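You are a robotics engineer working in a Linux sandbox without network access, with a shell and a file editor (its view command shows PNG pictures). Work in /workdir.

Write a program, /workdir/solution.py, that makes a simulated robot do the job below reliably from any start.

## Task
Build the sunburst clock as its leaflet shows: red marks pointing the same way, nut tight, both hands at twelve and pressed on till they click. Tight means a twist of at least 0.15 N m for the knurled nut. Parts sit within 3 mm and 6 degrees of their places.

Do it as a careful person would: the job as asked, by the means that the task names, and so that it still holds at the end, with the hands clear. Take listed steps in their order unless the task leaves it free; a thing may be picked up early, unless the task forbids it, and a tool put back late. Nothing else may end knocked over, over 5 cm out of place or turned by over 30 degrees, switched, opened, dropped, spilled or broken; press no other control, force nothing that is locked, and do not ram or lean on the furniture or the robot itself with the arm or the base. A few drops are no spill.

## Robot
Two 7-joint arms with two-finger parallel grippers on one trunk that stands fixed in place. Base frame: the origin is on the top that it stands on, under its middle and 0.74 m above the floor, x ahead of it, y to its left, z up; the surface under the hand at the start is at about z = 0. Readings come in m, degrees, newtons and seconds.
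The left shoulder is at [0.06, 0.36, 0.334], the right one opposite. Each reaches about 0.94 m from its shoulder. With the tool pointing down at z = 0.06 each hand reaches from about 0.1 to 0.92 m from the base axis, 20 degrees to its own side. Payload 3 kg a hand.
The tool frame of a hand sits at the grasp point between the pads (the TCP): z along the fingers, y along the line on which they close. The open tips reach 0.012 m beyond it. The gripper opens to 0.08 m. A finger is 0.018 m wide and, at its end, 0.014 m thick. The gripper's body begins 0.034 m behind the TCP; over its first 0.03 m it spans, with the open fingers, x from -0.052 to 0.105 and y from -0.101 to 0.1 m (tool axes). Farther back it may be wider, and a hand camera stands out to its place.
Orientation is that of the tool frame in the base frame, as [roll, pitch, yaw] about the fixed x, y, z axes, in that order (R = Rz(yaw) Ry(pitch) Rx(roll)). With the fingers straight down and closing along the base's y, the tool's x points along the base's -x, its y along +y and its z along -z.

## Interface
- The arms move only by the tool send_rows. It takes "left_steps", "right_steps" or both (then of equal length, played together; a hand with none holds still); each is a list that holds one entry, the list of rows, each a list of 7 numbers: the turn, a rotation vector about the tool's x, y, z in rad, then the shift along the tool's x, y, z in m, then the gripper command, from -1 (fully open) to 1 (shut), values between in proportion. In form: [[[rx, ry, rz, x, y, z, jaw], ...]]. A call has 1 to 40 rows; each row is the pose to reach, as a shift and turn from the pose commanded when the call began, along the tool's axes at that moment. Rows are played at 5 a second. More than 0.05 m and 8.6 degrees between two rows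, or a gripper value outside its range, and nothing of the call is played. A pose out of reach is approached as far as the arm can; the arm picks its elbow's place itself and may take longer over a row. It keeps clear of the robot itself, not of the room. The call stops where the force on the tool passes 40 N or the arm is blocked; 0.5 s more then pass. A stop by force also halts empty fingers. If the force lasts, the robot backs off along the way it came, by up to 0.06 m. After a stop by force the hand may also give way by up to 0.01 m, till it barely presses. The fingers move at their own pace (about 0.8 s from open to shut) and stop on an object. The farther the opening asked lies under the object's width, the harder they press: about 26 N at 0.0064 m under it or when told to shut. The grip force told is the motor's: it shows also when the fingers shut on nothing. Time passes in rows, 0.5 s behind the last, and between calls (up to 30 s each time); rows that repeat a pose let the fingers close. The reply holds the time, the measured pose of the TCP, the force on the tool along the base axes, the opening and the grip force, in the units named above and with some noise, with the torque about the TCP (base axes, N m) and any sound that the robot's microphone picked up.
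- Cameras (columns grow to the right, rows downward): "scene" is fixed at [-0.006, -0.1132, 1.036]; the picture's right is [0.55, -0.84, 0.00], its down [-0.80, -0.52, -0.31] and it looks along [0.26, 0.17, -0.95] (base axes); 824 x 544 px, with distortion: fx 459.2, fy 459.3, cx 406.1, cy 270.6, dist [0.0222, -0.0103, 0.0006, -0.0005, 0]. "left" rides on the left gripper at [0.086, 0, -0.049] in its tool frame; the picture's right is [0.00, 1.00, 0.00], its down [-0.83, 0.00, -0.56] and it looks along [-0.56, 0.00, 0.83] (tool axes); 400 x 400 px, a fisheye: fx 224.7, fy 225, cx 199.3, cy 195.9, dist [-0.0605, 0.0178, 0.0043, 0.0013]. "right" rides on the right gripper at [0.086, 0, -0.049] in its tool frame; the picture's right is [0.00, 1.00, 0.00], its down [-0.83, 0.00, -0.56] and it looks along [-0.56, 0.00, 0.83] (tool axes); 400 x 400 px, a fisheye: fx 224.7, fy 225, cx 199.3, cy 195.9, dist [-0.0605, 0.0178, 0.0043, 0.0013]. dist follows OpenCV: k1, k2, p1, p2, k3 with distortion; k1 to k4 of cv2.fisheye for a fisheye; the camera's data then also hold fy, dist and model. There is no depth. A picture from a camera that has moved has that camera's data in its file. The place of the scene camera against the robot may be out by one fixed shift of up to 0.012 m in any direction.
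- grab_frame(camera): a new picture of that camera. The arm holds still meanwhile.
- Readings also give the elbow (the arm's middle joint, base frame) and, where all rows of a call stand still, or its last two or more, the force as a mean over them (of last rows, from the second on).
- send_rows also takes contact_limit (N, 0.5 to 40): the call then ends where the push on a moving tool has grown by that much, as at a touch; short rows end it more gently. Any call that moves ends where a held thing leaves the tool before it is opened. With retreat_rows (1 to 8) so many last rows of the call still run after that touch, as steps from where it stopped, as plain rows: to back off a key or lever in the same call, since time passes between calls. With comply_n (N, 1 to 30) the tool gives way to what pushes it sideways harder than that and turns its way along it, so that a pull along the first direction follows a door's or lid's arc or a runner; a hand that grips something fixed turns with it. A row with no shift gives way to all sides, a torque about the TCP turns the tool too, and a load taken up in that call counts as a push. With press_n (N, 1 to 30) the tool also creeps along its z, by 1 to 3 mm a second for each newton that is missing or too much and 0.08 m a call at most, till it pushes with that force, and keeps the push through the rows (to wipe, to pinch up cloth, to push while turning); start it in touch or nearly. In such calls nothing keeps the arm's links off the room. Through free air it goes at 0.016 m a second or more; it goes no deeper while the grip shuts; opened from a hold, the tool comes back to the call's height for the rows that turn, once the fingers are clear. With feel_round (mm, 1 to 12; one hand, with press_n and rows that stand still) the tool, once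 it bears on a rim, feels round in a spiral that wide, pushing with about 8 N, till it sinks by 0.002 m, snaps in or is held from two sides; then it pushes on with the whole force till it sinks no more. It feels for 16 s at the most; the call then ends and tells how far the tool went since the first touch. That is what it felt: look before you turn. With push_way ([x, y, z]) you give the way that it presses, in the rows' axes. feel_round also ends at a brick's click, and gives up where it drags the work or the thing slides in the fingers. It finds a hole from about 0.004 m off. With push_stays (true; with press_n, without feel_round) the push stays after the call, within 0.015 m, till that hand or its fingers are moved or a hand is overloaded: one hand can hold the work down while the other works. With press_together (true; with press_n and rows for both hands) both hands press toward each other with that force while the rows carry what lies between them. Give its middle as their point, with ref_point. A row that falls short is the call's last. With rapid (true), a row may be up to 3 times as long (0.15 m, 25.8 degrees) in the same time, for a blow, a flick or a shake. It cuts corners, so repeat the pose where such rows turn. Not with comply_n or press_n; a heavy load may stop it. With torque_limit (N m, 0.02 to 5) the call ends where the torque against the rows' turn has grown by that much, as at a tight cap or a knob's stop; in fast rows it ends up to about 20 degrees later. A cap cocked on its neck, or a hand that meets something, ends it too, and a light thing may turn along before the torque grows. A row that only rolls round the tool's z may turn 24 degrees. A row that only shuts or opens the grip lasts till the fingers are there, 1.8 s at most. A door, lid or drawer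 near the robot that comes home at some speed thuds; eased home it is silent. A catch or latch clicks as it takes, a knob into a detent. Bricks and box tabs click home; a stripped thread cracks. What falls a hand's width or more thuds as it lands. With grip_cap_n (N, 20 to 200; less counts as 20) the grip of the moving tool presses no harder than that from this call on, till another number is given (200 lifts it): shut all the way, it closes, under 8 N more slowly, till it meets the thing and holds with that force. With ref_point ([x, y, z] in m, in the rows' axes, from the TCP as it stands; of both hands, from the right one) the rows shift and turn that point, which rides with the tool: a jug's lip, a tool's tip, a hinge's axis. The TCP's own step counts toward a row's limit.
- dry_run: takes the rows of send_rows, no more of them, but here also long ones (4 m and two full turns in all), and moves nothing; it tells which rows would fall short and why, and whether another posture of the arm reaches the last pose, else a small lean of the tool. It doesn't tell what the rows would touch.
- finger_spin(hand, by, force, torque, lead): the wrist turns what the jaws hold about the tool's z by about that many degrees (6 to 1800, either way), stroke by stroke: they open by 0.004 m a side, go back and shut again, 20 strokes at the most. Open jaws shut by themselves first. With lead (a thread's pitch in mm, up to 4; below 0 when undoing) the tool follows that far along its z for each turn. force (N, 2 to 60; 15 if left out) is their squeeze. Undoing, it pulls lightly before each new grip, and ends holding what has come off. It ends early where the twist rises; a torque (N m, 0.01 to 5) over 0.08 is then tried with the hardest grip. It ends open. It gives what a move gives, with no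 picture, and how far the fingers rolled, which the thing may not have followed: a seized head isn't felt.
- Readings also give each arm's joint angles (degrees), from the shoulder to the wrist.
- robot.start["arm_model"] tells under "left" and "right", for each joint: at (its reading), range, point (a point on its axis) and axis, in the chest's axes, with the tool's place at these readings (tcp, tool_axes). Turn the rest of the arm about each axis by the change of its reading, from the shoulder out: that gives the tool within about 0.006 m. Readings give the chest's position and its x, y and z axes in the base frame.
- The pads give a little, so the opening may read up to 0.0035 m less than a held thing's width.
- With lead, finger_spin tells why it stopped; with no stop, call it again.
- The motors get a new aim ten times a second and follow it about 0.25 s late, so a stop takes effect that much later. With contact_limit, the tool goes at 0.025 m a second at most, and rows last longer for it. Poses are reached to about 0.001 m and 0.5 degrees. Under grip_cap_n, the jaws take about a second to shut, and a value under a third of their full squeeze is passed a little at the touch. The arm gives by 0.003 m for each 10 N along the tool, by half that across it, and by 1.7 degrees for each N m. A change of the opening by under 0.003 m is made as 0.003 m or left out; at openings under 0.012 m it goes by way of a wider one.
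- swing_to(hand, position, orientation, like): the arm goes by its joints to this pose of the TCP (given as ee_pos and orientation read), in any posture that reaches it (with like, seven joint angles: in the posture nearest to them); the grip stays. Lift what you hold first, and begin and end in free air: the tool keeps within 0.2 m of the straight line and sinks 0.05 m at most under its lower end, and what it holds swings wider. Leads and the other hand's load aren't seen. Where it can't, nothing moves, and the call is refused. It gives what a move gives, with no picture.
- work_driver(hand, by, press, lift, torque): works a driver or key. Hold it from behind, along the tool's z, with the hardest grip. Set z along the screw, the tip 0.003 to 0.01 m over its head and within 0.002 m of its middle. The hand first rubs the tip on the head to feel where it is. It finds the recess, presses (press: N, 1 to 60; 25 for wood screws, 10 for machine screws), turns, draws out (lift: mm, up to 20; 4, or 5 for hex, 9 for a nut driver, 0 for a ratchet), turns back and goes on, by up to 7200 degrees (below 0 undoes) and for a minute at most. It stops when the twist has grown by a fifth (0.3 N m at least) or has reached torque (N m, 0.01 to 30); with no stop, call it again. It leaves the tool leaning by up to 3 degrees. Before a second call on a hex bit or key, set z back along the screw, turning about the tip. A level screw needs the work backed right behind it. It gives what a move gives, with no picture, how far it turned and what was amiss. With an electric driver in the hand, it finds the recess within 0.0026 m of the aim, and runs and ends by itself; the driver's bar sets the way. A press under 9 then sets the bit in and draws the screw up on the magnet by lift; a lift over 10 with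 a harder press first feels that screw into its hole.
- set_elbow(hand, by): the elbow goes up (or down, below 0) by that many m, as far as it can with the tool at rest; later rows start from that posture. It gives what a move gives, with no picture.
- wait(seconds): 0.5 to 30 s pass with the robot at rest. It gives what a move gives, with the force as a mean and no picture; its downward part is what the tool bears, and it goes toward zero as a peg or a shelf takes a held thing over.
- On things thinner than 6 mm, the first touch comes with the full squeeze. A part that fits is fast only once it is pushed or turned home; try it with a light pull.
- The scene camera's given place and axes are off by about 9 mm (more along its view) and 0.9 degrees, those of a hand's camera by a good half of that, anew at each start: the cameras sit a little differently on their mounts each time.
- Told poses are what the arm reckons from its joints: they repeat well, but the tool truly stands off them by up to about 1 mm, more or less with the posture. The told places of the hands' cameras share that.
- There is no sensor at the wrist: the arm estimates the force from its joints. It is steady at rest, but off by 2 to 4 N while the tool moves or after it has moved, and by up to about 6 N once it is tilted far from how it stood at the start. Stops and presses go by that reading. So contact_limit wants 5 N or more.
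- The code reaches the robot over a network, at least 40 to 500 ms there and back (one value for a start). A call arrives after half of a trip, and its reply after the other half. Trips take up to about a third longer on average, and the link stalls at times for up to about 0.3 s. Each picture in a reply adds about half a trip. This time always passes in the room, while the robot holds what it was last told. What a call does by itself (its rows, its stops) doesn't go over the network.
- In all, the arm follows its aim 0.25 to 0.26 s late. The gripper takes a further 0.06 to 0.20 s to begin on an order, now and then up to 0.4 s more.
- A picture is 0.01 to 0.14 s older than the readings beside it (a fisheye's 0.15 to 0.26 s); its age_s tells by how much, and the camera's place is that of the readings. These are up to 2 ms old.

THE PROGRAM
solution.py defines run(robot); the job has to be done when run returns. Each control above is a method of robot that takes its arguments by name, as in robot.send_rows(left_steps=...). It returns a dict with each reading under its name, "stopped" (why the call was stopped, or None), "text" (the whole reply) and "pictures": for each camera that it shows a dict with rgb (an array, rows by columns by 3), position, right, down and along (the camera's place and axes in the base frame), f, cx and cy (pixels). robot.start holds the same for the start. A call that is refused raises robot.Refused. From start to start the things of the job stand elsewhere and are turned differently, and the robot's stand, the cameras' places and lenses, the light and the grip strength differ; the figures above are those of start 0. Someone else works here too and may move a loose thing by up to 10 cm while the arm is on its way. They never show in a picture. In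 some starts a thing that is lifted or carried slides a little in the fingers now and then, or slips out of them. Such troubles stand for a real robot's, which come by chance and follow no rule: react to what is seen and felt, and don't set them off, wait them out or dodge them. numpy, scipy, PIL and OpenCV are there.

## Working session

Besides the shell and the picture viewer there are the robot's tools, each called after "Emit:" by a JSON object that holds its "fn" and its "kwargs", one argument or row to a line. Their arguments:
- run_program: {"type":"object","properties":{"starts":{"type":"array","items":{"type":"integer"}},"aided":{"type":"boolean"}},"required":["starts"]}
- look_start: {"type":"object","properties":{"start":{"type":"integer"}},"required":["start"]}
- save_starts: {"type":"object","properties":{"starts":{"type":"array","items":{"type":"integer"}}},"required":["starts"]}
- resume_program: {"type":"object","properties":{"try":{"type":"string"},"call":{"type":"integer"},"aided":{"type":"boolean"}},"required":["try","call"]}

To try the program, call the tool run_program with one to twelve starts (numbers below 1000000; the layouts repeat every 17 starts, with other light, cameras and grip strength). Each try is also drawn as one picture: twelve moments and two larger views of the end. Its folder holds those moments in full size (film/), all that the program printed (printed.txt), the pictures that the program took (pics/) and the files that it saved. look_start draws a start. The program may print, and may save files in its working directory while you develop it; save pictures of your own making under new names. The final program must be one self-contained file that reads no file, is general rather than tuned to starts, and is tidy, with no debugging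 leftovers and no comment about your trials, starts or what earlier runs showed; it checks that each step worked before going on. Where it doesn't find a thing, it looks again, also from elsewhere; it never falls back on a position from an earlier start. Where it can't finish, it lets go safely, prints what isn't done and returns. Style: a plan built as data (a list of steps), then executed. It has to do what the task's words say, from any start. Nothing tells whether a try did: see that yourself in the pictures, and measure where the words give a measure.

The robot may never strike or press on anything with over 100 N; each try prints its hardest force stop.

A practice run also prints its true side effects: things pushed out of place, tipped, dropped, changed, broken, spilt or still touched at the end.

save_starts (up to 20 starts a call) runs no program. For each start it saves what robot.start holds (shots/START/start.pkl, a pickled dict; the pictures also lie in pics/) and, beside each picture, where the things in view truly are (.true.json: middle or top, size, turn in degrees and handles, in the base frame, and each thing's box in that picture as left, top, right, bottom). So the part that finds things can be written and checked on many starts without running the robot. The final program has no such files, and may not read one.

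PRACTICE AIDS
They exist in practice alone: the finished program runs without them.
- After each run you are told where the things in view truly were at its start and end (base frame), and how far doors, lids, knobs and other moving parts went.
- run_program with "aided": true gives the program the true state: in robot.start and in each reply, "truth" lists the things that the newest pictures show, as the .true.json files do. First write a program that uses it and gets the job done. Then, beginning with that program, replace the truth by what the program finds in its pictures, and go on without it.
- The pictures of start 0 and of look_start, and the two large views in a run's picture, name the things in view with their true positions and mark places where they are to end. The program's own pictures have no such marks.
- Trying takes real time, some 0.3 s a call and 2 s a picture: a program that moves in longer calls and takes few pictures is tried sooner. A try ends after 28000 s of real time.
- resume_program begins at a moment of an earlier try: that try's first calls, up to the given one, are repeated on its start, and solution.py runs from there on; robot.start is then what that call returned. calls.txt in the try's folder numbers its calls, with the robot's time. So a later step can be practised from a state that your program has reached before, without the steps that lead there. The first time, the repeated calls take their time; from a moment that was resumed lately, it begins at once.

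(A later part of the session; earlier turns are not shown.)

```bash
cd /workdir && cat src/d_kin.py src/e_arm.py
```

```text
# ---------------------------------------------------------------- the arms' build

# Modified DH rows (a, d, alpha) of the right arm; the left arm is its mirror image.
LINKS = [(0, 0.333, 0), (0, 0, -90), (0, 0.316, 90), (0.0825, 0, 90),
         (-0.0825, 0.384, -90), (0, 0, 90), (0.088, 0, 90)]
LINK_STARTS = [shift(a) @ turn("x", alpha) @ shift(z=d) for a, d, alpha in LINKS]
JOINT_SIGN = np.array([1, 1, 1, -1, 1, -1, 1])
JOINT_ZERO = np.array([0, 0, 0, 0, 0, 180, 45])
JOINT_RANGE = np.array([[-164, 164], [-99, 99], [-164, 164], [6, 174],
                        [-164, 164], [-33, 179], [-209, 119]])
FLANGE = shift(z=0.2072) @ turn("z", 135)
MIRROR = {"right": np.eye(4), "left": np.diag([1.0, -1, 1, 1])}
ROOT = {side: MIRROR[side] @ shift(0.06, -0.36, 0.001) for side in SIDES}
TIP = 0.012
TOOL = 8

# Balls that cover an arm: link (8 is the tool), centre in that link's frame, radius.
ARM = np.array([
    *[(0, .006, .007, z, .0603) for z in (.068, .1, .127)], (0, -.072, 0, .05, .065),
    (1, 0, 0, -.17, .056), (1, 0, 0, -.12, .056), (1, 0, -.04, -.06, .056),
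    (1, 0, -.03, 0, .058), (1, 0, -.075, 0, .056),
    (2, 0, 0, .03, .058), (2, 0, 0, .075, .056), (2, 0, -.06, .04, .056),
    (2, 0, -.12, 0, .056), (2, 0, -.17, 0, .056),
    (3, 0, 0, -.1, .057), (3, .04, .03, -.04, .055), (3, .08, .06, 0, .054),
    (4, 0, 0, .06, .054), (4, -.04, .03, .03, .054), (4, -.08, .095, 0, .057),
    (5, 0, 0, -.22, .057), (5, 0, .045, -.18, .045), (5, 0, .075, -.13, .035),
    (5, 0, .085, -.07, .035), (5, 0, .08, 0, .05), (5, 0, .03, 0, .05),
    (6, 0, 0, .009, .05), (6, .045, 0, 0, .047), (6, .088, .04, 0, .045), (6, .088, 0, 0, .045),
    (7, 0, 0, .07, .045), (7, .04, .04, .085, .03)])
GRIPPER_BODY = np.array([*[(TOOL, 0, y, z, .029) for y in (-.074, -.037, 0, .037, .074) for z in (-.063, -.085)],
                         (TOOL, -.028, 0, -.07, .024), (TOOL, .085, 0, -.07, .02)])
NO_LOAD = np.zeros((0, 5))


def guarded(gap):
    """The balls of an arm and its gripper that the robot's own guard keeps apart."""
    ends = [(TOOL, 0, way * y, z, radius) for way in (1, -1)
            for y, z, radius in ((.0835, -.045, .0203), (.0817, -.079, .0208), (gap / 2 + .007, .005, .0126))]
    return np.vstack([ARM, ends, (TOOL, -.0126, 0, -.0593, .043), (TOOL, .0835, 0, -.07, .0254)])


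BALL_LINK = guarded(0.0)[:, 0].astype(int)
# How much room that guard wants round each ball.
GUARD = np.where(BALL_LINK == 0, 0.031, 0.023)
SELF_PAIRS = np.array([(a, b) for a, b in product(range(len(BALL_LINK)), repeat=2)
                       if (BALL_LINK[a] <= 2 and BALL_LINK[b] >= 5)
                       or (BALL_LINK[a] == 5 and BALL_LINK[b] == TOOL)]).T
# The trunk between the arms: its pole, its bracket and its foot.
TRUNK = np.array([*[(0.013 - 0.235 * z, 0, z, 0.022) for z in np.arange(0.14, 1.0, 0.025)],
                  *[(x, 0, 0.12, 0.032) for x in (-0.09, -0.05, -0.01, 0.035)],
                  (-0.01, 0, 0.025, 0.058), (-0.01, 0, 0.065, 0.058)])


def link(joint, degrees):
    angle = np.radians(JOINT_SIGN[joint] * np.asarray(degrees, float) + JOINT_ZERO[joint])
    spin = np.zeros(angle.shape + (4, 4))
    spin[..., 0, 0] = spin[..., 1, 1] = np.cos(angle)
    spin[..., 1, 0], spin[..., 0, 1] = np.sin(angle), -np.sin(angle)
    spin[..., 2, 2] = spin[..., 3, 3] = 1
    return LINK_STARTS[joint] @ spin


def link_frames(side, postures):
    """The frames of the base, the seven links and the tool, for each posture."""
    postures = np.asarray(postures, float)
    frames = [np.broadcast_to(ROOT[side], postures.shape[:-1] + (4, 4))]
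    for joint in range(7):
        frames.append(frames[-1] @ link(joint, postures[..., joint]))
    frames.append(frames[-1] @ FLANGE @ MIRROR[side])
    return np.stack(frames, -3)


def tool_of(side, postures):
    return link_frames(side, postures)[..., TOOL, :, :]


def ball_centres(frames, balls):
    owners = frames[..., balls[:, 0].astype(int), :3, :]
    return np.einsum("...ij,...j->...i", owners[..., :3], balls[:, 1:4]) + owners[..., 3]


def range_left(postures):
    return np.minimum(postures - JOINT_RANGE[:, 0], JOINT_RANGE[:, 1] - postures)


def postures_for(side, tool):
    """The postures that put the tool at this pose, sampled along the last joint."""
    q7 = np.arange(*JOINT_RANGE[6], 2.0)
    wrist = inv(ROOT[side]) @ tool @ MIRROR[side] @ inv(FLANGE) @ inv(link(6, q7))
    reach = np.array([0, 0, LINKS[0][1]]) - wrist[:, :3, 3]
    upper, offset, fore = LINKS[2][1], LINKS[3][0], LINKS[4][1]
    a, b = np.hypot(upper, offset), np.hypot(fore, offset)
    bend = (a * a + b * b - (reach ** 2).sum(1)) / (2 * a * b)
    q4 = 180 - np.degrees(np.arccos(np.clip(bend, -1, 1))
                          - np.arctan2(offset, upper) - np.arctan2(offset, fore))
    in_forearm = inv(link(3, q4) @ link(4, 0 * q7))[:, :3] @ [0, 0, -upper, 1]
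    in_wrist = np.einsum("nij,ni->nj", wrist[:, :3, :3], reach)
    cone = in_forearm[:, 2] / np.hypot(in_wrist[:, 0], in_wrist[:, 1])
    found = []
    for wrist_way, shoulder_way in product((1, -1), repeat=2):
        q6 = np.arctan2(in_wrist[:, 0], in_wrist[:, 1]) + wrist_way * np.arccos(np.clip(cone, -1, 1))
        q6 = 90 + wrap(90 - np.degrees(q6))
        turned = np.einsum("nij,nj->ni", link(5, q6)[:, :3, :3], in_wrist)
        q5 = wrap(np.degrees(np.arctan2(in_forearm[:, 1], in_forearm[:, 0])
                             - np.arctan2(turned[:, 1], turned[:, 0])))
        axes = shoulder_way * (wrist @ inv(link(3, q4) @ link(4, q5) @ link(5, q6)))
        q1 = np.degrees(np.arctan2(axes[:, 1, 2], axes[:, 0, 2]))
        q2 = shoulder_way * np.degrees(np.arccos(np.clip(shoulder_way * axes[:, 2, 2], -1, 1)))
        q3 = np.degrees(np.arctan2(axes[:, 2, 1], -axes[:, 2, 0]))
        found.append(np.stack([q1, q2, q3, q4, q5, q6, q7], 1)[(abs(bend) < 1) & (abs(cone) < 1)])
    found = np.vstack(found)
    return found[range_left(found).min(1) > 0] if len(found) else found


def follow(side, postures, tool):
    """The postures after moving the tool to a pose nearby with the least joint motion."""
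    handed = JOINT_SIGN * MIRROR[side][1, 1]
    for _ in range(3):
        frames = link_frames(side, postures)
        now = frames[:, TOOL]
        axes = frames[:, 1:8, :3, 2] * handed[:, None]
        levers = now[:, None, :3, 3] - frames[:, 1:8, :3, 3]
        rates = np.concatenate([np.cross(axes, levers), axes], 2)
        error = np.c_[tool[:3, 3] - now[:, :3, 3],
                      Rotation.from_matrix(tool[:3, :3] @ now[:, :3, :3].transpose(0, 2, 1)).as_rotvec()]
        weights = np.linalg.solve(rates.transpose(0, 2, 1) @ rates + 1e-6 * np.eye(6), error[..., None])
        postures = postures + np.degrees(rates @ weights)[..., 0]
    return postures


def distances(points, balls):
    """From each point to the nearest of these balls (x, y, z, radius)."""
    squares = (points ** 2).sum(-1)[..., None] - 2 * points @ balls[:, :3].T + (balls[:, :3] ** 2).sum(1)
    return (np.sqrt(np.maximum(squares, 0)) - balls[:, 3]).min(-1)


def followed(side, posture, goal):
    """The posture after a straight move of the tool."""
    for stop in between(tool_of(side, posture), goal, 0.04):
        posture = follow(side, posture[None], stop)[0]
    return posture


def between(start, goal, step, swivel=8.0):
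    """Poses on the straight way from start (left out) to goal."""
    spin = untwist(inv(start) @ goal)[3:]
    way = goal[:3, 3] - start[:3, 3]
    count = int(np.ceil(max(norm(way) / step, np.degrees(norm(spin)) / swivel, 1)))
    return [pose(start[:3, 3] + way * k / count,
                 start[:3, :3] @ Rotation.from_rotvec(spin * k / count).as_matrix())
            for k in range(1, count + 1)]


# ---------------------------------------------------------------- keeping clear

MARGIN = 0.006
TRAVEL_HEIGHT = 0.062
WALL_BEHIND_LEAFLET = 0.21
CLUTTER_HEIGHT = 0.085
# The table ends so far to the right of the leaflet's middle; furniture may stand beyond it.
TABLE_END, FURNITURE_HEIGHT = 0.6, 0.24
HOVER = 0.06
BASES = np.vstack([np.c_[carry(ROOT[side], ARM[:, 1:4]), ARM[:, 4] + GUARD[0]][ARM[:, 0] == 0] for side in SIDES])


def hand_fits(tool, gap, margin=MARGIN):
    """Whether the gripper alone has room beside the arms' bases and the trunk."""
    hand = guarded(gap)[BALL_LINK == TOOL]
    return (distances(carry(tool, hand[:, 1:4]), np.vstack([BASES, TRUNK])) - hand[:, 4]).min() > margin


def lifted(frame, by=HOVER):
    return shift(z=by) @ frame


def raised(tool, gap, by=HOVER):
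    """The tool so much higher: straight above, or back along its fingers where a base is in the way."""
    if all(hand_fits(lifted(tool, z), gap, 2 * MARGIN) for z in (HOVER / 2, HOVER)):
        return lifted(tool, by)
    return tool @ shift(z=by / tool[2, 2])


class Room:
    """What the arms have to keep clear of: each other, the trunk, the leaflet, the table's load."""

    def __init__(self):
        self.postures = {}
        self.leaflet = None
        self.clock = None
        self.clutter = None

    @contextmanager
    def supposing(self, side, posture):
        """For planning: takes one arm to stand in this posture."""
        actual, self.postures[side] = self.postures[side], posture
        yield
        self.postures[side] = actual

    def clearance(self, side, postures, gap, load=NO_LOAD, floor=0.0):
        """The smallest free space in each posture; the load's balls have to stay above the floor."""
        frames = link_frames(side, postures)
        return np.minimum(self.from_robot(side, frames, gap, load), self.from_things(frames, load, floor))

    def from_robot(self, side, frames, gap, load):
        balls, other = np.vstack([guarded(gap), load]), SIDES[1 - SIDES.index(side)]
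        centres, radii = ball_centres(frames, balls), balls[:, 4]
        a, b = SELF_PAIRS
        own = norm(centres[:, a] - centres[:, b], axis=2) - radii[a] - radii[b] - GUARD[a]
        other_balls = guarded(0.04)
        other_arm = np.c_[ball_centres(link_frames(other, self.postures[other]), other_balls), other_balls[:, 4] + GUARD]
        moving = balls[:, 0] >= 2
        rest = distances(centres[:, moving], np.vstack([TRUNK, other_arm])) - radii[moving]
        return np.minimum(own.min(1), rest.min(1))

    def from_things(self, frames, load, floor):
        balls = np.vstack([ARM[ARM[:, 0] >= 2], GRIPPER_BODY, load])
        centres, is_load = ball_centres(frames, balls), np.arange(len(balls)) >= len(balls) - len(load)
        z = centres[..., 2]
        gaps = [z - np.where(is_load, floor - MARGIN, np.where(balls[:, 0] <= 4, 0.2, max(floor - MARGIN, 0.004)))]
        ahead = np.maximum(z - LEAFLET_HEIGHT, 0.38 - centres[..., 0])
        if self.leaflet is None:
            gaps.append(ahead)
        else:
            x, y, _ = np.moveaxis(carry(inv(self.leaflet), centres), -1, 0)
            slope = np.radians(LEAFLET_SLOPE)
            ahead = np.maximum(z * np.cos(slope) - x * np.sin(slope), z - LEAFLET_HEIGHT)
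            gaps.append(np.maximum(ahead, abs(y) - LEAFLET_WIDTH / 2) - 0.006)
            gaps += [WALL_BEHIND_LEAFLET - x, np.maximum(z - FURNITURE_HEIGHT, y + TABLE_END)]
        if self.clutter is not None:
            # Beyond the rays lies another kit, with a leaflet of its own.
            beyond = carry(inv(self.clutter), centres)[..., 0]
            gaps += [np.maximum(z - CLUTTER_HEIGHT, -beyond), np.maximum(ahead, 0.09 - beyond)]
        if self.clock is not None:
            off_axis = norm(centres[..., :2] - self.clock[:2, 3], axis=2)
            for radius, height in ((0.155, 0.023), (0.06, 0.036), (0.004, 0.053)):
                gaps.append(np.where(is_load, 1.0, np.maximum(off_axis - radius, z - height)))
        return (np.min(gaps, 0) - balls[:, 4]).min(1)

    def best_posture(self, side, tools, near, gap, load=NO_LOAD):
        """Cost and posture at the last of these poses, from which rows lead back through the others."""
        if not all(hand_fits(tool, gap) for tool in tools):
            return np.inf, None
        postures = postures_for(side, tools[0])
        cost = np.zeros(len(postures))
        for tool in [tools[0], *(stop for a, b in zip(tools, tools[1:]) for stop in between(a, b, 0.035, 15.0))]:
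            if not len(postures):
                break
            before, postures = postures, follow(side, postures, tool)
            frames, jump = link_frames(side, postures), abs(postures - before).max(1)
            space = self.clearance(side, postures, gap, load)
            keep = (space > MARGIN) & (range_left(postures).min(1) > 2) & (jump < 40)
            keep &= norm(frames[:, TOOL, :3, 3] - tool[:3, 3], axis=1) < 0.5 * MM
            postures, space, jump, elbow = postures[keep], space[keep], jump[keep], frames[keep, 4, 2, 3]
            strain = (2 * np.exp(-range_left(postures) / 7).sum(1) + 3 * np.exp(-space / 0.015)
                      + 30 * np.maximum(0.62 - elbow, 0) ** 2 + (postures[:, 4] / 120) ** 2
                      + (np.maximum(jump - 16, 0) / 8) ** 2)
            cost = np.maximum(cost[keep], strain)
        if not len(postures):
            return np.inf, None
        cost = cost + ((postures[:, [0, 2]] - [20, 10]) ** 2).sum(1) / 110 ** 2 + norm(postures - near, axis=1) / 500
        return cost.min(), postures[cost.argmin()]

    def passable(self, side, route, gap, load):
        """Whether the joints can go straight from posture to posture, at a safe height."""
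        steps = np.vstack([np.linspace(a, b, 2 + int(abs(b - a).max() / 3)) for a, b in zip(route, route[1:])])
        spaces = self.clearance(side, steps, gap, load, TRAVEL_HEIGHT)
        from_start, from_goal = (abs(steps - steps[end]).max(1) for end in (0, -1))
        needed = np.minimum(np.minimum(spaces[0] + from_start * 4e-4, spaces[-1] + from_goal * 4e-4) - 0.002, 0.018)
        return bool((spaces > needed).all() and tool_of(side, steps)[:, 2, 2].max() < -0.45)

    def route(self, side, goal, gap, load, chance, roundabout=False):
        """Postures that lead to the goal, or None."""
        start = self.postures[side]

        def moved(posture, x, z):
            there = followed(side, posture, shift(x, 0, z) @ tool_of(side, posture))
            return np.clip(there, *(JOINT_RANGE + [3, -3]).T)

        def detours():
            middle = (start + goal) / 2
            if not roundabout:
                yield []
                for way in ((0, 0.04), (0, 0.1), (0, 0.18), (-0.12, 0.1), (-0.25, 0.1)):
                    yield [moved(middle, *way)]
                    yield [moved(start, *way), moved(goal, *way)]
            for spread in np.linspace(8, 45, 400):
                aside = chance.normal(0, spread, 7) * [1, 0.4, 1, 0.6, 0.6, 0.6, 1.5]
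                ends = np.clip([start + aside, middle + aside, goal + aside], *(JOINT_RANGE + [8, -8]).T)
                yield [ends[1]]
                yield [ends[0], ends[2]]

        for stops in detours():
            if self.passable(side, [start, *stops, goal], gap, load):
                return [*stops, goal]
        return None


# ---------------------------------------------------------------- one arm

OPEN = 0.08
GIVE = 0.3 * MM
LONGEST_SWING = np.array([50, 40, 50, 40, 90, 50, 170])
# Out of the way to the side, with the shoulder's bulges turned different ways.
PARKED = np.array([[-50.0, -25, 0, 130, 0, 75, -45], [5, -25, -55, 122, -20, 70, -45],
                   [45, -20, -95, 112, -20, 62, -45], [-100, -15, 35, 125, 9, 68, -45]])


class Arm:
    """One arm with its gripper and camera. Its poses are kept in the frame of that camera's data."""

    def __init__(self, robot, side, room):
        self.robot, self.side, self.room = robot, side, room
        self.mount = Mount()
        self.chance = np.random.default_rng(0)
        self.offsets = []
        self.jaw = OPEN
        self.held, self.held_gap = None, 0.0
        self.clicked = False
        self.read(robot.start)

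    def read(self, reply, aim=None):
        """Takes in a reply. The pose last aimed at is kept for as long as the tool follows it."""
        name = self.side + "_"
        self.reading = np.array(reply[name + "ee_pos"])
        self.tool = pose(self.reading + (np.mean(self.offsets[-8:], 0) if self.offsets else 0),
                         Rotation.from_euler("xyz", reply[name + "orientation"], degrees=True).as_matrix())
        self.aim = aim if aim is not None and self.at(aim) and not reply["stopped"] else self.tool
        self.gap = reply[name + "finger_gap"]
        self.force = np.array(reply[name + "force"])
        self.room.postures[self.side] = np.array(reply[name + "joint angles"])
        self.reply = reply
        self.clicked |= any(line.startswith("heard") and ("snap" in line or "click" in line)
                            for line in reply["text"].splitlines())
        return reply

    def at(self, goal, within=1.1 * MM):
        return norm(self.tool[:3, 3] - goal[:3, 3]) < within and angle_of(inv(self.tool) @ goal) < within / MM

    @property
    def posture(self):
        return self.room.postures[self.side]

    def load(self):
        """Balls round the fingers and what they hold."""
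        balls = [(TOOL, 0, way * (self.gap / 2 + 0.008), z, r)
                 for way in (1, -1) for z, r in ((0.002, 0.011), (-0.02, 0.016))]
        if self.held is not None:
            balls += [(TOOL, *point, 0.004) for point in carry(self.held.pose, self.held.shape.corners)]
        return np.array(balls)

    def look(self):
        self.rows([np.eye(4)])
        picture = self.robot.grab_frame(camera=self.side)["pictures"][self.side]
        view = View(picture, self.mount, self.gap, self.held)
        self.offsets.append(view.tool[:3, 3] - self.reading)
        self.tool = view.tool
        return view

    def rows(self, steps, gaps=None, **options):
        """Plays steps that are given in the tool's frame; returns why they were stopped, or None."""
        rows = [[*map(float, untwist(step)[[3, 4, 5, 0, 1, 2]]), float(np.clip(1 - 2 * gap / OPEN, -1, 1))]
                for step, gap in zip(steps, gaps or [self.jaw] * len(steps))]
        try:
            reply = self.robot.send_rows(**{self.side + "_steps": [rows]}, **options)
        except self.robot.Refused as refusal:
            raise Setback(f"the {self.side} arm refused a move ({refusal})")
        return self.read(reply, None if "press_n" in options else self.aim @ steps[-1])["stopped"]

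    def glide(self, goal, step=0.025, **options):
        """Moves the tool straight toward the goal; returns why it stopped, or None."""
        stops = between(self.aim, goal, step)
        for first in range(0, len(stops), 40):
            stopped = self.rows([inv(self.aim) @ stop for stop in stops[first:first + 40]], **options)
            if stopped:
                return stopped
        return None

    def move(self, goal, step=0.025, **options):
        """A straight move through free air."""
        for _ in range(3):
            stopped = self.glide(goal, step, **options)
            if self.at(goal):
                return
        if not self.at(goal, 2.5 * MM):
            raise Setback(f"the {self.side} arm did not get there ({stopped or 'out of reach'})")

    def centre(self, goal):
        """A short move, trimmed till the tool is closely in line with the goal."""
        self.move(goal, 0.002)
        for _ in range(6):
            if apart(self.tool, goal) > 0.3 * MM:
                self.aim = shift(*0.6 * (self.tool - goal)[:2, 3]) @ self.aim
                self.glide(goal)

    def rise(self, by, step=0.025):
        return self.glide(shift(z=by) @ self.aim, step)

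    def withdraw(self):
        """Rises out of whatever the fingers are among."""
        lowest = (carry(self.tool, self.load()[:, 1:4])[:, 2] - self.load()[:, 4]).min()
        if lowest < TRAVEL_HEIGHT:
            self.glide(raised(self.aim, self.gap, TRAVEL_HEIGHT + 0.005 - lowest), 0.012)

    def press(self, force, steps=(np.eye(4),) * 4, **options):
        """Pushes straight down with this force while the steps are played."""
        return self.rows(steps, press_n=force, push_way=(-self.tool[2, :3]).tolist(), **options)

    def ease(self):
        """Takes back the push that is left after pressing."""
        self.rise(np.clip(self.force[2], 0, 40) * GIVE)

    def set_jaw(self, gap):
        self.jaw = gap
        self.rows([np.eye(4)] * 3)

    def route(self, goal, roundabout=False):
        return self.room.route(self.side, goal, self.gap, self.load(), self.chance, roundabout)

    def swing(self, goal):
        """Takes the arm by its joints to a posture, on a way that keeps clear of everything."""
        if self.jaw == 0 and self.held is None:
            raise Setback(f"the {self.side} hand has not let go")
        for attempt in range(4):
            route = self.route(goal, attempt > 0)
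            if route is None:
                break
            try:
                for start, end in zip([self.posture, *route], route):
                    for posture in np.linspace(start, end, 2 + int((abs(end - start) / LONGEST_SWING).max()))[1:]:
                        self.hop(posture)
                return
            except self.robot.Refused:
                continue
        raise Setback(f"the {self.side} arm found no free way")

    def hop(self, posture, halvings=3):
        """One swing; with a load, the robot may accept it only in shorter pieces."""
        tool = tool_of(self.side, posture)
        try:
            reply = self.read(self.robot.swing_to(
                hand=self.side, position=tool[:3, 3].tolist(), like=posture.tolist(),
                orientation=Rotation.from_matrix(tool[:3, :3]).as_euler("xyz", degrees=True).tolist()))
        except self.robot.Refused:
            if not halvings:
                raise
            self.hop((self.posture + posture) / 2, halvings - 1)
            return self.hop(posture, halvings - 1)
        if reply["stopped"]:
            raise Setback(f"the {self.side} arm was stopped ({reply['stopped']})")

    def swing_to(self, tool):
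        _, posture = self.room.best_posture(self.side, [tool], self.posture, self.gap, self.load())
        if posture is None:
            raise Setback(f"the {self.side} arm cannot stand there")
        self.swing(posture)

    def park(self, posture=PARKED[0]):
        if abs(self.posture - posture)[:6].max() > 12:
            self.swing(np.r_[posture[:6], np.clip(self.posture[6], -140, 50)])
```

```bash
cd /workdir && cat src/f_bench.py
```

```text
# ---------------------------------------------------------------- what lies where

TABLE_MIDDLE, TABLE_EXTENT = (0.28, -0.08), (0.38, 0.68)
# Camera places (x, y to the arm's own side, z) and tilts from which the table is seen.
LOOKOUTS = [((0.32, 0.10, 0.40), 10), ((0.17, 0.15, 0.37), 20), ((0.32, 0.42, 0.40), 20)]
# Distance, yaw and tilt of the views of the back that calibrate a camera, with spares.
CALIBRATION_VIEWS = [(0.24, -20, 30), (0.17, -20, 0), (0.16, 70, 15), (0.15, 150, 0),
                     (0.2, 30, 20), (0.19, 110, 10), (0.2, -70, 10), (0.22, 0, 0), (0.22, 90, 0)]
KIT = [(DIAL, 1), (NUT, 1), (MINUTE_HAND, 1), (HOUR_HAND, 1), (BROWN_RAY, 3), (TEAL_RAY, 3)]
# The heights at which a loose part may lie: on the rays' rest; on the back, the rays and the dial.
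REST_HEIGHT, ON_CLOCK = 0.01, (0.018, 0.026, 0.029)
SEARCH_PLACES = list(product((0.42, 0.18), (-0.25, 0.25, -0.5, 0.0, 0.5)))


def on_table(shape):
    return (0.0, REST_HEIGHT) if shape in RAYS else (0.0,)


def share_found(thing, pieces):
    """How much of these pieces of its outline was found, or None if too few were in sight."""
    found = np.concatenate([m.found[pieces[m.pieces]] for m in thing.matches])
    return found.mean() if len(found) >= 5 else None


def is_back(back, heading_known):
    """Whether a fit agrees with the back's rings, its spokes and its red mark."""
    spokes, mark = share_found(back, BACK.edges.bulge > 0), share_found(back, BACK.edges.tone == "red")
    return back.quality > 0.5 and (spokes or 0) > 0.5 and (heading_known if mark is None else mark > 0.4)


class Bench:
    """The arms, and what their cameras have found out about the table."""

    def __init__(self, robot):
        self.room = Room()
        self.arms = {side: Arm(robot, side, self.room) for side in SIDES}
        self.back = None
        self.mounted = []
        self.loose = []
        self.lost = {}
        self.kit_places, self.ray_places = [], []

    def other(self, arm):
        return self.arms[SIDES[1 - SIDES.index(arm.side)]]

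    def set_back(self, where):
        self.back = self.room.clock = where

    def clock(self, back):
        """The parts that are on the back, where they are when it lies at this pose."""
        return [Thing(part.shape, back @ part.pose) for part in self.mounted]

    def covers(self, view, back):
        held = [Thing(view.held.shape, view.tool @ view.held.pose)] if view.held else []
        return self.clock(back) + held

    def fit_back(self, views, guess, spread, reach):
        return fit(BACK, views, guess, spread, reach, self.covers)

    def seek_back(self, view):
        """The back, wherever it lies in this picture, or None."""
        if self.back is None:
            guesses = search(BACK, [view], TABLE_MIDDLE, TABLE_EXTENT, 0.0, 0.004, 3)
        else:
            way = heading(self.back)
            guesses = search(BACK, [view], self.back[:2, 3], 0.13, 0.0, 0.003, 3, (way - 28, way + 28))
        spread = leeway(4, 1.5, 0.3, 2) if view.mount.calibrated else leeway(8, 8, 1, 3)
        nearest = max((self.fit_back([view], guess, spread, 8) for guess in guesses),
                      key=lambda back: back.quality, default=None)
        if nearest is None:
            return None
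        for angle in (0, 60, -60, 120, -120, 180):
            back = self.fit_back([view], nearest.pose @ turn("z", angle), spread, 3)
            if is_back(back, self.back is not None and not angle):
                return back
        return None

    def see_back(self, arm, view):
        """Brings the back's pose up to date; False if the arm had to go and look for it."""
        back = self.fit_back([view], self.back, leeway(2, 1, 0.3, 1), 6)
        back = back if is_back(back, True) else self.seek_back(view)
        if back:
            self.set_back(back.pose)
            return True
        arm.withdraw()
        for view in chain(self.views_of(arm, self.back[:3, 3], 0.28), self.lookouts(arm)):
            back = self.seek_back(view)
            if back:
                self.set_back(back.pose)
                return False
        raise Setback("the clock back is out of sight")

    def views_of(self, arm, place, distance):
        """Pictures of a place from the sides that the arm gets to."""
        self.other(arm).park()
        for yaw in (0, 90, -90, 45, -45, 180):
            for tilt in (15, 35):
                try:
                    arm.swing_to(camera_on(place, distance, yaw, tilt))
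                except Setback:
                    continue
                yield arm.look()
                break

    def lookouts(self, arm, places=LOOKOUTS):
        """Takes a picture from each of these places that the arm gets to."""
        self.other(arm).park()
        for (x, y, z), tilt in places:
            try:
                arm.swing_to(camera_at((x, y if arm.side == "left" else -y, z), 0, tilt))
            except Setback:
                continue
            yield arm.look()

    def find_back_and_leaflet(self):
        for arm in self.arms.values():
            for view in self.lookouts(arm):
                if self.room.leaflet is None:
                    guesses = search(LEAFLET, [view], (0.52, -0.1), (0.2, 0.36), 0.0, 0.004, 1, (-25, 25))
                    leaflets = [fit(LEAFLET, [view], guess, leeway(10, 6, 1, 3), 8) for guess in guesses]
                    if leaflets and leaflets[0].quality > 0.75:
                        self.room.leaflet = level(leaflets[0].pose, 0.0)
                back = self.seek_back(view)
                if back:
                    self.set_back(level(back.pose, 0.0))
                if self.back is not None and self.room.leaflet is not None:
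                    return
        if self.back is None:
            raise Setback("the clock back was not found")

    def calibrate(self, arm):
        """Learns how the arm's camera sits, from views of the back."""
        self.other(arm).park()
        views, backs = [], []
        for distance, yaw, tilt in CALIBRATION_VIEWS * 2:
            try:
                arm.swing_to(camera_on(carry(self.back, (0, 0, 0.018)), distance,
                                       -yaw if arm.side == "left" else yaw, tilt))
            except Setback:
                continue
            view = arm.look()
            back = self.seek_back(view)
            if back is None:
                continue
            if apart(back.pose, self.back) > 0.03:
                views, backs = [], []
            self.set_back(level(back.pose, 0.0))
            views, backs = views[-3:] + [view], backs[-3:] + [back]
            if len(views) == 4:
                error, where, worst = calibrate(views, backs)
                if worst < 0.7:
                    arm.mount.error, arm.mount.calibrated = error, True
                    backs = [self.fit_back([view], where, leeway(1, 1, 0.3, 0.3), 2) for view in views]
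                    arm.mount.error, where, _ = calibrate(views, backs)
                    return self.set_back(where)
        raise Setback(f"the {arm.side} camera could not be calibrated")

    def vacant(self, places, keep_off=0.11):
        """Where a part could lie that is not yet known, at least keep_off from the clock's axis."""
        off_axis = norm(places - self.back[:2, 3], axis=-1)
        vacant = (keep_off <= off_axis) & (off_axis < 0.6)
        for x, y, radius in ((0.05, 0.36, 0.08), (0.05, -0.36, 0.08), (-0.01, 0, 0.06)):
            vacant &= norm(places - (x, y), axis=-1) > radius
        if self.room.leaflet is not None:
            x, y = np.moveaxis((places - self.room.leaflet[:2, 3]) @ self.room.leaflet[:2, :2], -1, 0)
            vacant &= (x < np.where(abs(y) > LEAFLET_WIDTH / 2, 0.12, 0.0)) & (y > 0.1 - TABLE_END)
        for thing in self.loose:
            outline = carry(thing.pose, thing.shape.corners)[:, :2]
            for corner in np.linspace(outline, outline.mean(0), 6).reshape(-1, 2):
                vacant &= norm(places - corner, axis=-1) > 0.012
        return vacant

    def seek(self, shape, views, count, centre=TABLE_MIDDLE, extent=TABLE_EXTENT, heights=(0.0,), shun=()):
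        """Notes up to so many more loose parts of a shape, away from the places to shun."""
        shun = [*shun, *(part.pose for part in self.clock(self.back) if part.shape is shape)]
        things = []
        for z in heights:
            def vacant(places):
                free = self.vacant(places, 0.0 if z > REST_HEIGHT else 0.065 if self.kit_places else 0.11)
                for where in shun:
                    free &= norm(places - where[:2, 3], axis=-1) > 0.015
                return free

            guesses = search(shape, views, centre, extent, z, 0.003 if shape is DIAL else 0.002, 4 * count + 2,
                             vacant=vacant)
            things += [fit(shape, views, guess, leeway(3, 0.5, 0.3, 6), 3) for guess in guesses]
        found = []
        for thing in things:
            thing.quality *= min(2.2 * sum(len(m.found) for m in thing.matches) / len(shape.edges.bulge), 1)
        for thing in sorted(things, key=lambda thing: -thing.quality):
            if thing.quality > 0.5 and len(found) < count and self.vacant(thing.pose[:2, 3], 0.0):
                found.append(Thing(shape, level(thing.pose, thing.pose[2, 3]), thing.quality))
                self.loose.append(found[-1])
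        return found

    def seek_near(self, shape, place, shun=()):
        """Looks closely round a place for one more loose part of a shape."""
        on_clock = norm(place[:2] - self.back[:2, 3]) < 0.2
        for arm in sorted(self.arms.values(), key=lambda arm: abs(ROOT[arm.side][1, 3] - place[1])):
            views = list(islice(self.views_of(arm, np.r_[place[:2], 0.0], 0.25), 2))
            if views:
                back = on_clock and self.seek_back(views[-1])
                if back:
                    self.set_back(back.pose)
                found = self.seek(shape, views, 1, place[:2], 0.15, on_table(shape) + ON_CLOCK * int(on_clock), shun)
                if found:
                    return found
        return []

    def look_for(self, shape):
        """Finds a part that is missing: where it was last seen, then all over the table, then more closely."""
        lost = self.lost.get(shape, [])
        found = self.seek_near(shape, lost[-1][:3, 3]) if lost else []
        if not found:
            views = [view for arm in self.arms.values() for view in self.lookouts(arm)]
            found = self.seek(shape, views, 1, heights=on_table(shape), shun=lost)
        for place in [self.back[:2, 3], *SEARCH_PLACES]:
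            found = found or self.seek_near(shape, np.array(place))
        if not found:
            raise Setback(f"no {shape.name} was found")
        return found

    def lose(self, shape, where):
        """Notes that a part is not, or no longer, at this pose."""
        self.lost.setdefault(shape, []).append(where)

    def survey(self, step):
        """Finds the back and the leaflet, calibrates both cameras, and finds the loose parts."""
        for arm in self.arms.values():
            arm.rise(max(0.36 - arm.tool[2, 3], 0.01), 0.04)
        self.find_back_and_leaflet()
        views = []
        for arm in self.arms.values():
            if not arm.mount.calibrated:
                self.calibrate(arm)
            views += self.lookouts(arm)
        self.loose = []
        for shape, count in KIT:
            self.seek(shape, views, count, heights=on_table(shape)[-1:])
        self.kit_places = [thing.pose[:2, 3] for thing in self.loose if thing.shape not in RAYS]
        self.ray_places = [thing.pose for thing in self.loose if thing.shape in RAYS]
        if self.ray_places:
            self.room.clutter = level(np.median(self.ray_places, 0), 0.0) @ shift(0.095)
```

```bash
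cd /workdir && cat src/g_grip.py
```

```text
# ---------------------------------------------------------------- taking hold

TIP_CLEARANCE = 1.6 * MM
TOUCH = 6.0
BASE_RADIUS = 0.088
STRAINED = 9.0
SKEWS = (0, 12, -12, 22, -22, 30, -30, 38, -38)

# The tool's pose in the part's frame before and after the jaws have closed, the part's width there,
# the opening that the jaws need, and how much is against that grip.
Grip = namedtuple("Grip", "tool closed width opening drawback")
Choice = namedtuple("Choice", "cost thing arm grip posture parked")


def grip_at(spot, yaw, tilt, width, play, drawback=0.0, aside=0.0, skew=0.0, short=0.0):
    """A grip with the fingers' lowest corner just above a spot. Set aside or skewed, it pulls the part in."""
    sine, cosine = np.sin(np.radians(tilt)), np.cos(np.radians(tilt))
    over = shift(*spot) @ shift(z=TIP_CLEARANCE + TIP * cosine + 0.009 * abs(sine)) @ turn("z", yaw)
    fingers = shift(0.002 * sine + short * np.sign(tilt)) @ downward(0, tilt)
    opening = (width + 0.018 * abs(np.sin(np.radians(skew)))) / np.cos(np.radians(skew)) + 2 * abs(aside) + play
    drawback += (1.5 + abs(tilt) / 10 if tilt else 0) + abs(skew) / 3 + (abs(aside) + short) / (6 * MM)
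    return Grip(over @ turn("z", skew) @ shift(y=aside) @ fingers, over @ fingers, width, opening, drawback)


def ray_width(shape, x):
    return 2 * np.interp(x - np.clip(x, -0.009, 0.009), *shape.corners[2::-1, :2].T)


def grips(shape, tilts=(0, -10, 15, 30)):
    """The grips with which a part can be set on the back."""
    yaws = range(-180, 180, 15)
    if shape in RAYS:
        return [grip_at((x, 0, 0), yaw, tilt, ray_width(shape, x), 0.0055, yaw / 200 + max(-60 * x, 100 * x))
                for x, yaw, tilt in product((0, -0.025, -0.043, 0.025), (0, 180), tilts)]
    if shape is DIAL:
        return [grip_at((*spun((0.055, 0), angle), 0.003), angle + side, tilt, 0.005, 0.011)
                for angle, side, tilt in product(yaws, (90, -90), tilts)]
    if shape is NUT:
        return [grip_at((0, 0, 0), yaw, tilt, 0.026, 0.011) for yaw, tilt in product(yaws, tilts)]
    return [grip_at((0, 0, 0), yaw, tilt, 0.012, 0.011, 4 * np.sin(np.radians(yaw)) ** 2 + (180 - abs(yaw)) / 200)
            for yaw, tilt in product(yaws, tilts)]


def fetching_grips(shape):
    """The grips with which a part can at least be taken out of a tight place."""
    tilts = (0, -10, -20, -30, 15, 30, 38, 45, 52)
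    if shape in RAYS:
        return [grip_at((x, 0, 0), yaw, tilt, ray_width(shape, x), 0.0055, 60 * abs(x), skew=skew)
                for x, yaw, tilt, skew in product((0, -0.025, -0.04, 0.022, 0.045), (0, 180), tilts[:-1], SKEWS)
                if x < shape.corners[0, 0] - 0.02]
    if shape is DIAL:
        return grips(shape, tilts)
    width = 0.026 if shape is NUT else 0.012
    return [grip_at((0, 0, 0), yaw, tilt, width, 0.006, aside=share * (OPEN - width - 0.006) / 2, short=short)
            for yaw, tilt, share, short in product(range(-180, 180, 10), tilts, (0, 0.5, -0.5, 1, -1), (0, 0.004))
            if abs(tilt) >= 30 or not short]


def lowest_points(gap):
    """Points in the ends of the open fingers and on the lower edges of the gripper, in the tool's frame."""
    across = np.linspace(gap / 2, gap / 2 + 0.015, 5)
    fingers = product(np.linspace(-0.01, 0.01, 6), np.r_[across, -across], TIP - np.array([0, 0.007, 0.014]))
    edges = [(x, y, z) for x, z in ((-0.053, -0.044), (0.103, -0.055)) for y in np.linspace(-0.03, 0.03, 13)]
    return np.array([*fingers, *edges])


def flat(thing):
    return level(thing.pose, thing.pose[2, 3])


class Picker(Bench):
    """Picks loose parts up and lays them down."""

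    def __init__(self, robot):
        super().__init__(robot)
        self.barred = []
        self.taken_from = self.taken_as = None

    def has_room(self, thing, grip):
        """Whether the fingers, and the part as they pull it in, stay clear of the other parts."""
        points = carry(grip.tool, lowest_points(grip.opening))
        if not np.allclose(grip.tool, grip.closed):
            points = np.vstack([points, carry(grip.tool @ inv(grip.closed), thing.shape.corners)])
        points = carry(thing.pose, points)
        for other in [*self.loose, Thing(BACK, self.back), *self.clock(self.back)]:
            local = carry(inv(other.pose), points)
            tops = other.shape.top_at(local)
            if other is not thing and ((tops > 0) & (local[:, 2] < tops + 0.5 * MM)).any():
                return False
        return min(norm(points[:, :2] - root[:2, 3], axis=1).min() for root in ROOT.values()) > BASE_RADIUS

    def posture_over(self, arm, tool, near, gap):
        """Cost and posture above a pose, from which the tool can go straight to it."""
        return self.room.best_posture(arm.side, [tool, raised(tool, gap)], near, gap)

    def misgiving(self, arm, tool):
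        """A cost for poses near those at which this step has already failed."""
        return sum(8 * np.exp(-apart(tool, failed) / 0.03 - angle_of(inv(tool) @ failed) / 30)
                   for side, failed in self.barred if side == arm.side)

    def choose(self, things, candidates, place=None):
        """The best part, arm and grip; with a place on the back, one that can also set it there."""
        best = Choice(np.inf, None, None, None, None, None)
        for grip, thing in product(sorted(candidates, key=lambda grip: grip.drawback), things):
            tool = thing.pose @ grip.tool
            if grip.drawback + 1 > best.cost or not hand_fits(tool, grip.opening) or not self.has_room(thing, grip):
                continue
            for parked, arm in product(range(len(PARKED)), self.arms.values()):
                cost = grip.drawback + 1.5 * bool(parked) + (arm.posture[0] < -35) + self.misgiving(arm, tool)
                if cost + 1 > best.cost:
                    continue
                with self.room.supposing(self.other(arm).side, PARKED[parked]):
                    strain, posture = self.posture_over(arm, tool, arm.posture, grip.opening)
                    cost += strain
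                    if cost < best.cost and place is not None:
                        cost += self.posture_over(arm, self.back @ place @ grip.tool, posture, grip.opening)[0]
                if cost < best.cost:
                    best = Choice(cost, thing, arm, grip, posture, PARKED[parked])
        return best if best.thing else None

    def recognise(self, shape, view, near):
        """The best fit of a shape in a close picture, near a pose."""
        guesses = [near, *search(shape, [view], near[:2, 3], 0.025, near[2, 3], 0.0015, 2)]
        return max((fit(shape, [view], guess, leeway(3, 0.6, 0.3, 3), 6) for guess in guesses),
                   key=lambda thing: thing.quality)

    def confirm(self, thing, view):
        """Brings a loose part and its neighbours up to date; False if it is not where it was taken to be."""
        before, seen = thing.pose, self.recognise(thing.shape, view, thing.pose)
        if thing.shape in HANDS:
            rival = self.recognise(HANDS[1 - HANDS.index(thing.shape)], view, before)
            if rival.quality > max(seen.quality + 0.03, 0.6):
                self.loose = [other for other in self.loose if other.shape is not rival.shape]
                self.loose.append(Thing(rival.shape, flat(rival)))
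                seen.quality = 0.0
        if seen.quality < 0.5:
            self.loose.remove(thing)
            self.lose(thing.shape, before)
            return False
        for other in self.loose:
            if other is not thing and apart(other.pose, before) < 0.08:
                neighbour = fit(other.shape, [view], other.pose, leeway(2, 0.5, 0.3, 2), 4)
                other.pose = flat(neighbour) if neighbour.quality > 0.7 else other.pose
        thing.pose = flat(seen)
        if thing.shape is NUT:
            thing.pose[:3, :3] = before[:3, :3]
        return apart(thing.pose, before) < 0.012 and angle_of(inv(before) @ thing.pose) < 8

    def approach(self, choice):
        """Brings the hand close above a loose part; returns two pictures of it, or None if it is elsewhere."""
        _, thing, arm, grip, posture, parked = choice
        self.barred.append((arm.side, thing.pose @ grip.tool))
        self.other(arm).park(parked)
        arm.set_jaw(grip.opening)
        arm.swing(posture)
        high = arm.look()
        if self.confirm(thing, high) and self.has_room(thing, grip):
            arm.move(raised(thing.pose @ grip.tool, grip.opening, 0.016), 0.005, contact_limit=TOUCH + 2)
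            low = arm.look()
            seen = fit(thing.shape, [low], thing.pose, leeway(1, 0.5, 0.3, 1), 4)
            if seen.quality > 0.5:
                thing.pose = flat(seen)
                return [high, low]
            arm.withdraw()
        self.barred.pop()
        return None

    def feel_height(self, arm, thing, grip):
        """The height of what a small part lies on, by a light touch of the fingertips beside it."""
        arm.move(lifted(thing.pose @ grip.tool, 2 * MM), 0.003, contact_limit=TOUCH + 1)
        arm.glide(lifted(thing.pose @ grip.tool, -4 * MM), 0.7 * MM, contact_limit=TOUCH)
        arm.press(4)
        height = arm.tool[2, 3] - grip.tool[2, 3] + TIP_CLEARANCE
        arm.ease()
        if abs(height - thing.pose[2, 3]) > 2.5 * MM:
            raise Setback(f"the fingers met something beside the {thing.shape.name}")
        return height

    def close_on(self, arm, thing, grip):
        arm.move(thing.pose @ grip.tool, 0.002, contact_limit=TOUCH + 1)
        if not np.allclose(grip.tool, grip.closed):
            gaps = list(np.arange(grip.opening, grip.width, -0.0035))
            arm.rows([np.eye(4)] * len(gaps), gaps)
        arm.set_jaw(0.0)
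        if not -(0.007 if thing.shape in RAYS else 0.004) < arm.gap - grip.width < 0.003:
            raise Setback(f"the fingers did not close well on the {thing.shape.name}")

    def lift(self, arm, thing, grip, in_hand):
        self.loose.remove(thing)
        self.taken_from, self.taken_as = arm.tool @ in_hand, in_hand
        arm.held, arm.held_gap = Thing(thing.shape, in_hand), arm.gap
        arm.glide(raised(arm.aim, grip.opening), 0.015)

    def take(self, choice, views):
        """Grips a part, lifts it, and learns exactly how it sits in the fingers."""
        _, thing, arm, grip, _, _ = choice
        small = thing.shape in SMALL
        if small:
            where, spread = level(thing.pose, self.feel_height(arm, thing, grip)), leeway(1, 0.02, 0.1, 2)
        else:
            where, spread = thing.pose, leeway(1, 0.7, 0.3, 1)
        thing.pose = flat(fit(thing.shape, views, where, spread, 3))
        self.close_on(arm, thing, grip)
        view = arm.look()
        spread = leeway(1, 0.02 if small else 0.1, 0.3, 2)
        seen = fit(thing.shape, [view], thing.pose, spread, 4)
        if seen.quality < 0.55:
            slid = level(self.recognise(thing.shape, view, thing.pose).pose, thing.pose[2, 3])
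            slid = fit(thing.shape, [view], slid, spread, 3)
            seen = slid if slid.quality > seen.quality + 0.1 and thing.shape is not NUT else seen
        if seen.quality < 0.4:
            raise Setback(f"the {thing.shape.name} moved as the fingers closed")
        self.lift(arm, thing, grip, inv(view.tool) @ seen.pose)

    def fetch(self, choice):
        """Moves a part from a tight place to one where the hand has more room."""
        _, thing, arm, grip, _, _ = choice
        self.close_on(arm, thing, grip)
        view = arm.look()
        where = level(view.tool @ inv(grip.closed), thing.pose[2, 3])
        seen = self.recognise(thing.shape, view, where)
        if thing.shape is not NUT and seen.quality > 0.5 and apart(seen.pose, where) < 0.015:
            where = level(seen.pose, where[2, 3])
        self.lift(arm, thing, grip, inv(view.tool) @ where)
        self.set_down(arm)

    def pick(self, shape, place):
        """Picks up a loose part for a place on the back and returns the arm that holds it."""
        for arm in self.arms.values():
            if arm.held is not None:
                return arm
        fetched = False
        for _ in range(6):
            things = [thing for thing in self.loose if thing.shape is shape] or self.look_for(shape)
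            choice = direct = self.choose(things, grips(shape), place)
            if direct is None or (direct.cost > STRAINED and not fetched):
                detour = self.choose(things, fetching_grips(shape))
                if detour and (direct is None or detour.cost + 4 < direct.cost):
                    choice = detour
            if choice is None:
                self.loose = [thing for thing in self.loose if thing.shape is not shape]
                self.lose(shape, things[0].pose)
                raise Setback(f"the {shape.name} is out of reach")
            views = self.approach(choice)
            if views and choice is direct:
                self.take(choice, views)
                return choice.arm
            if views:
                self.fetch(choice)
                fetched = True
        raise Setback(f"the {shape.name} is not where it was seen")

    def check_hold(self, arm):
        """Raises a setback, and notes where to look, if the part has left the fingers."""
        if arm.held is not None and arm.gap < arm.held_gap - 0.003:
            shape, arm.held = arm.held.shape, None
            self.lose(shape, arm.tool)
            raise Setback(f"the {shape.name} slipped out of the fingers")

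    def let_go(self, arm):
        arm.set_jaw(arm.gap + 0.01)
        arm.held = None
        arm.withdraw()

    def free_spots(self, shape):
        """Poses with room for a part, away from the arms' bases: on the rays' rest, or near where the others lay."""
        spots, outline, headings = self.ray_places, shape.corners, [0]
        if shape not in RAYS:
            corners = [*self.kit_places, self.back[:2, 3]]
            spots = [shift(*np.mean(four, 0)) for four in combinations_with_replacement(corners, 4)]
            outline, headings = np.vstack([outline, np.c_[circle(0.025)[::30], np.zeros(7)]]), range(0, 360, 45)

        def crampedness(spot):
            return sum(np.exp(-apart(spot, post) / 0.05) for post in (*ROOT.values(), shift(-0.02), self.back))

        return (spot @ turn("z", angle) for spot, angle in product(sorted(spots, key=crampedness), headings)
                if self.vacant(carry(spot @ turn("z", angle), outline)[:, :2], 0.11 if shape in RAYS else 0.165).all())

    def set_down(self, arm, first=()):
        """Lays what the arm holds on the first free spot that it reaches, or else back where it was."""
        for in_hand in (arm.held.pose, self.taken_as):
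            for spot in chain(first, self.free_spots(arm.held.shape), [self.taken_from]):
                goal = spot @ inv(in_hand)
                posture = self.posture_over(arm, goal, arm.posture, arm.gap + 0.01)[1]
                if posture is not None and arm.route(posture):
                    arm.swing(posture)
                    self.check_hold(arm)
                    arm.glide(lifted(goal, 3 * MM), 0.005, contact_limit=TOUCH + 2)
                    arm.glide(lifted(goal, -2 * MM), MM, contact_limit=TOUCH)
                    self.loose.append(Thing(arm.held.shape, spot))
                    return self.let_go(arm)
        raise Setback(f"there is no free spot for the {arm.held.shape.name}")
```

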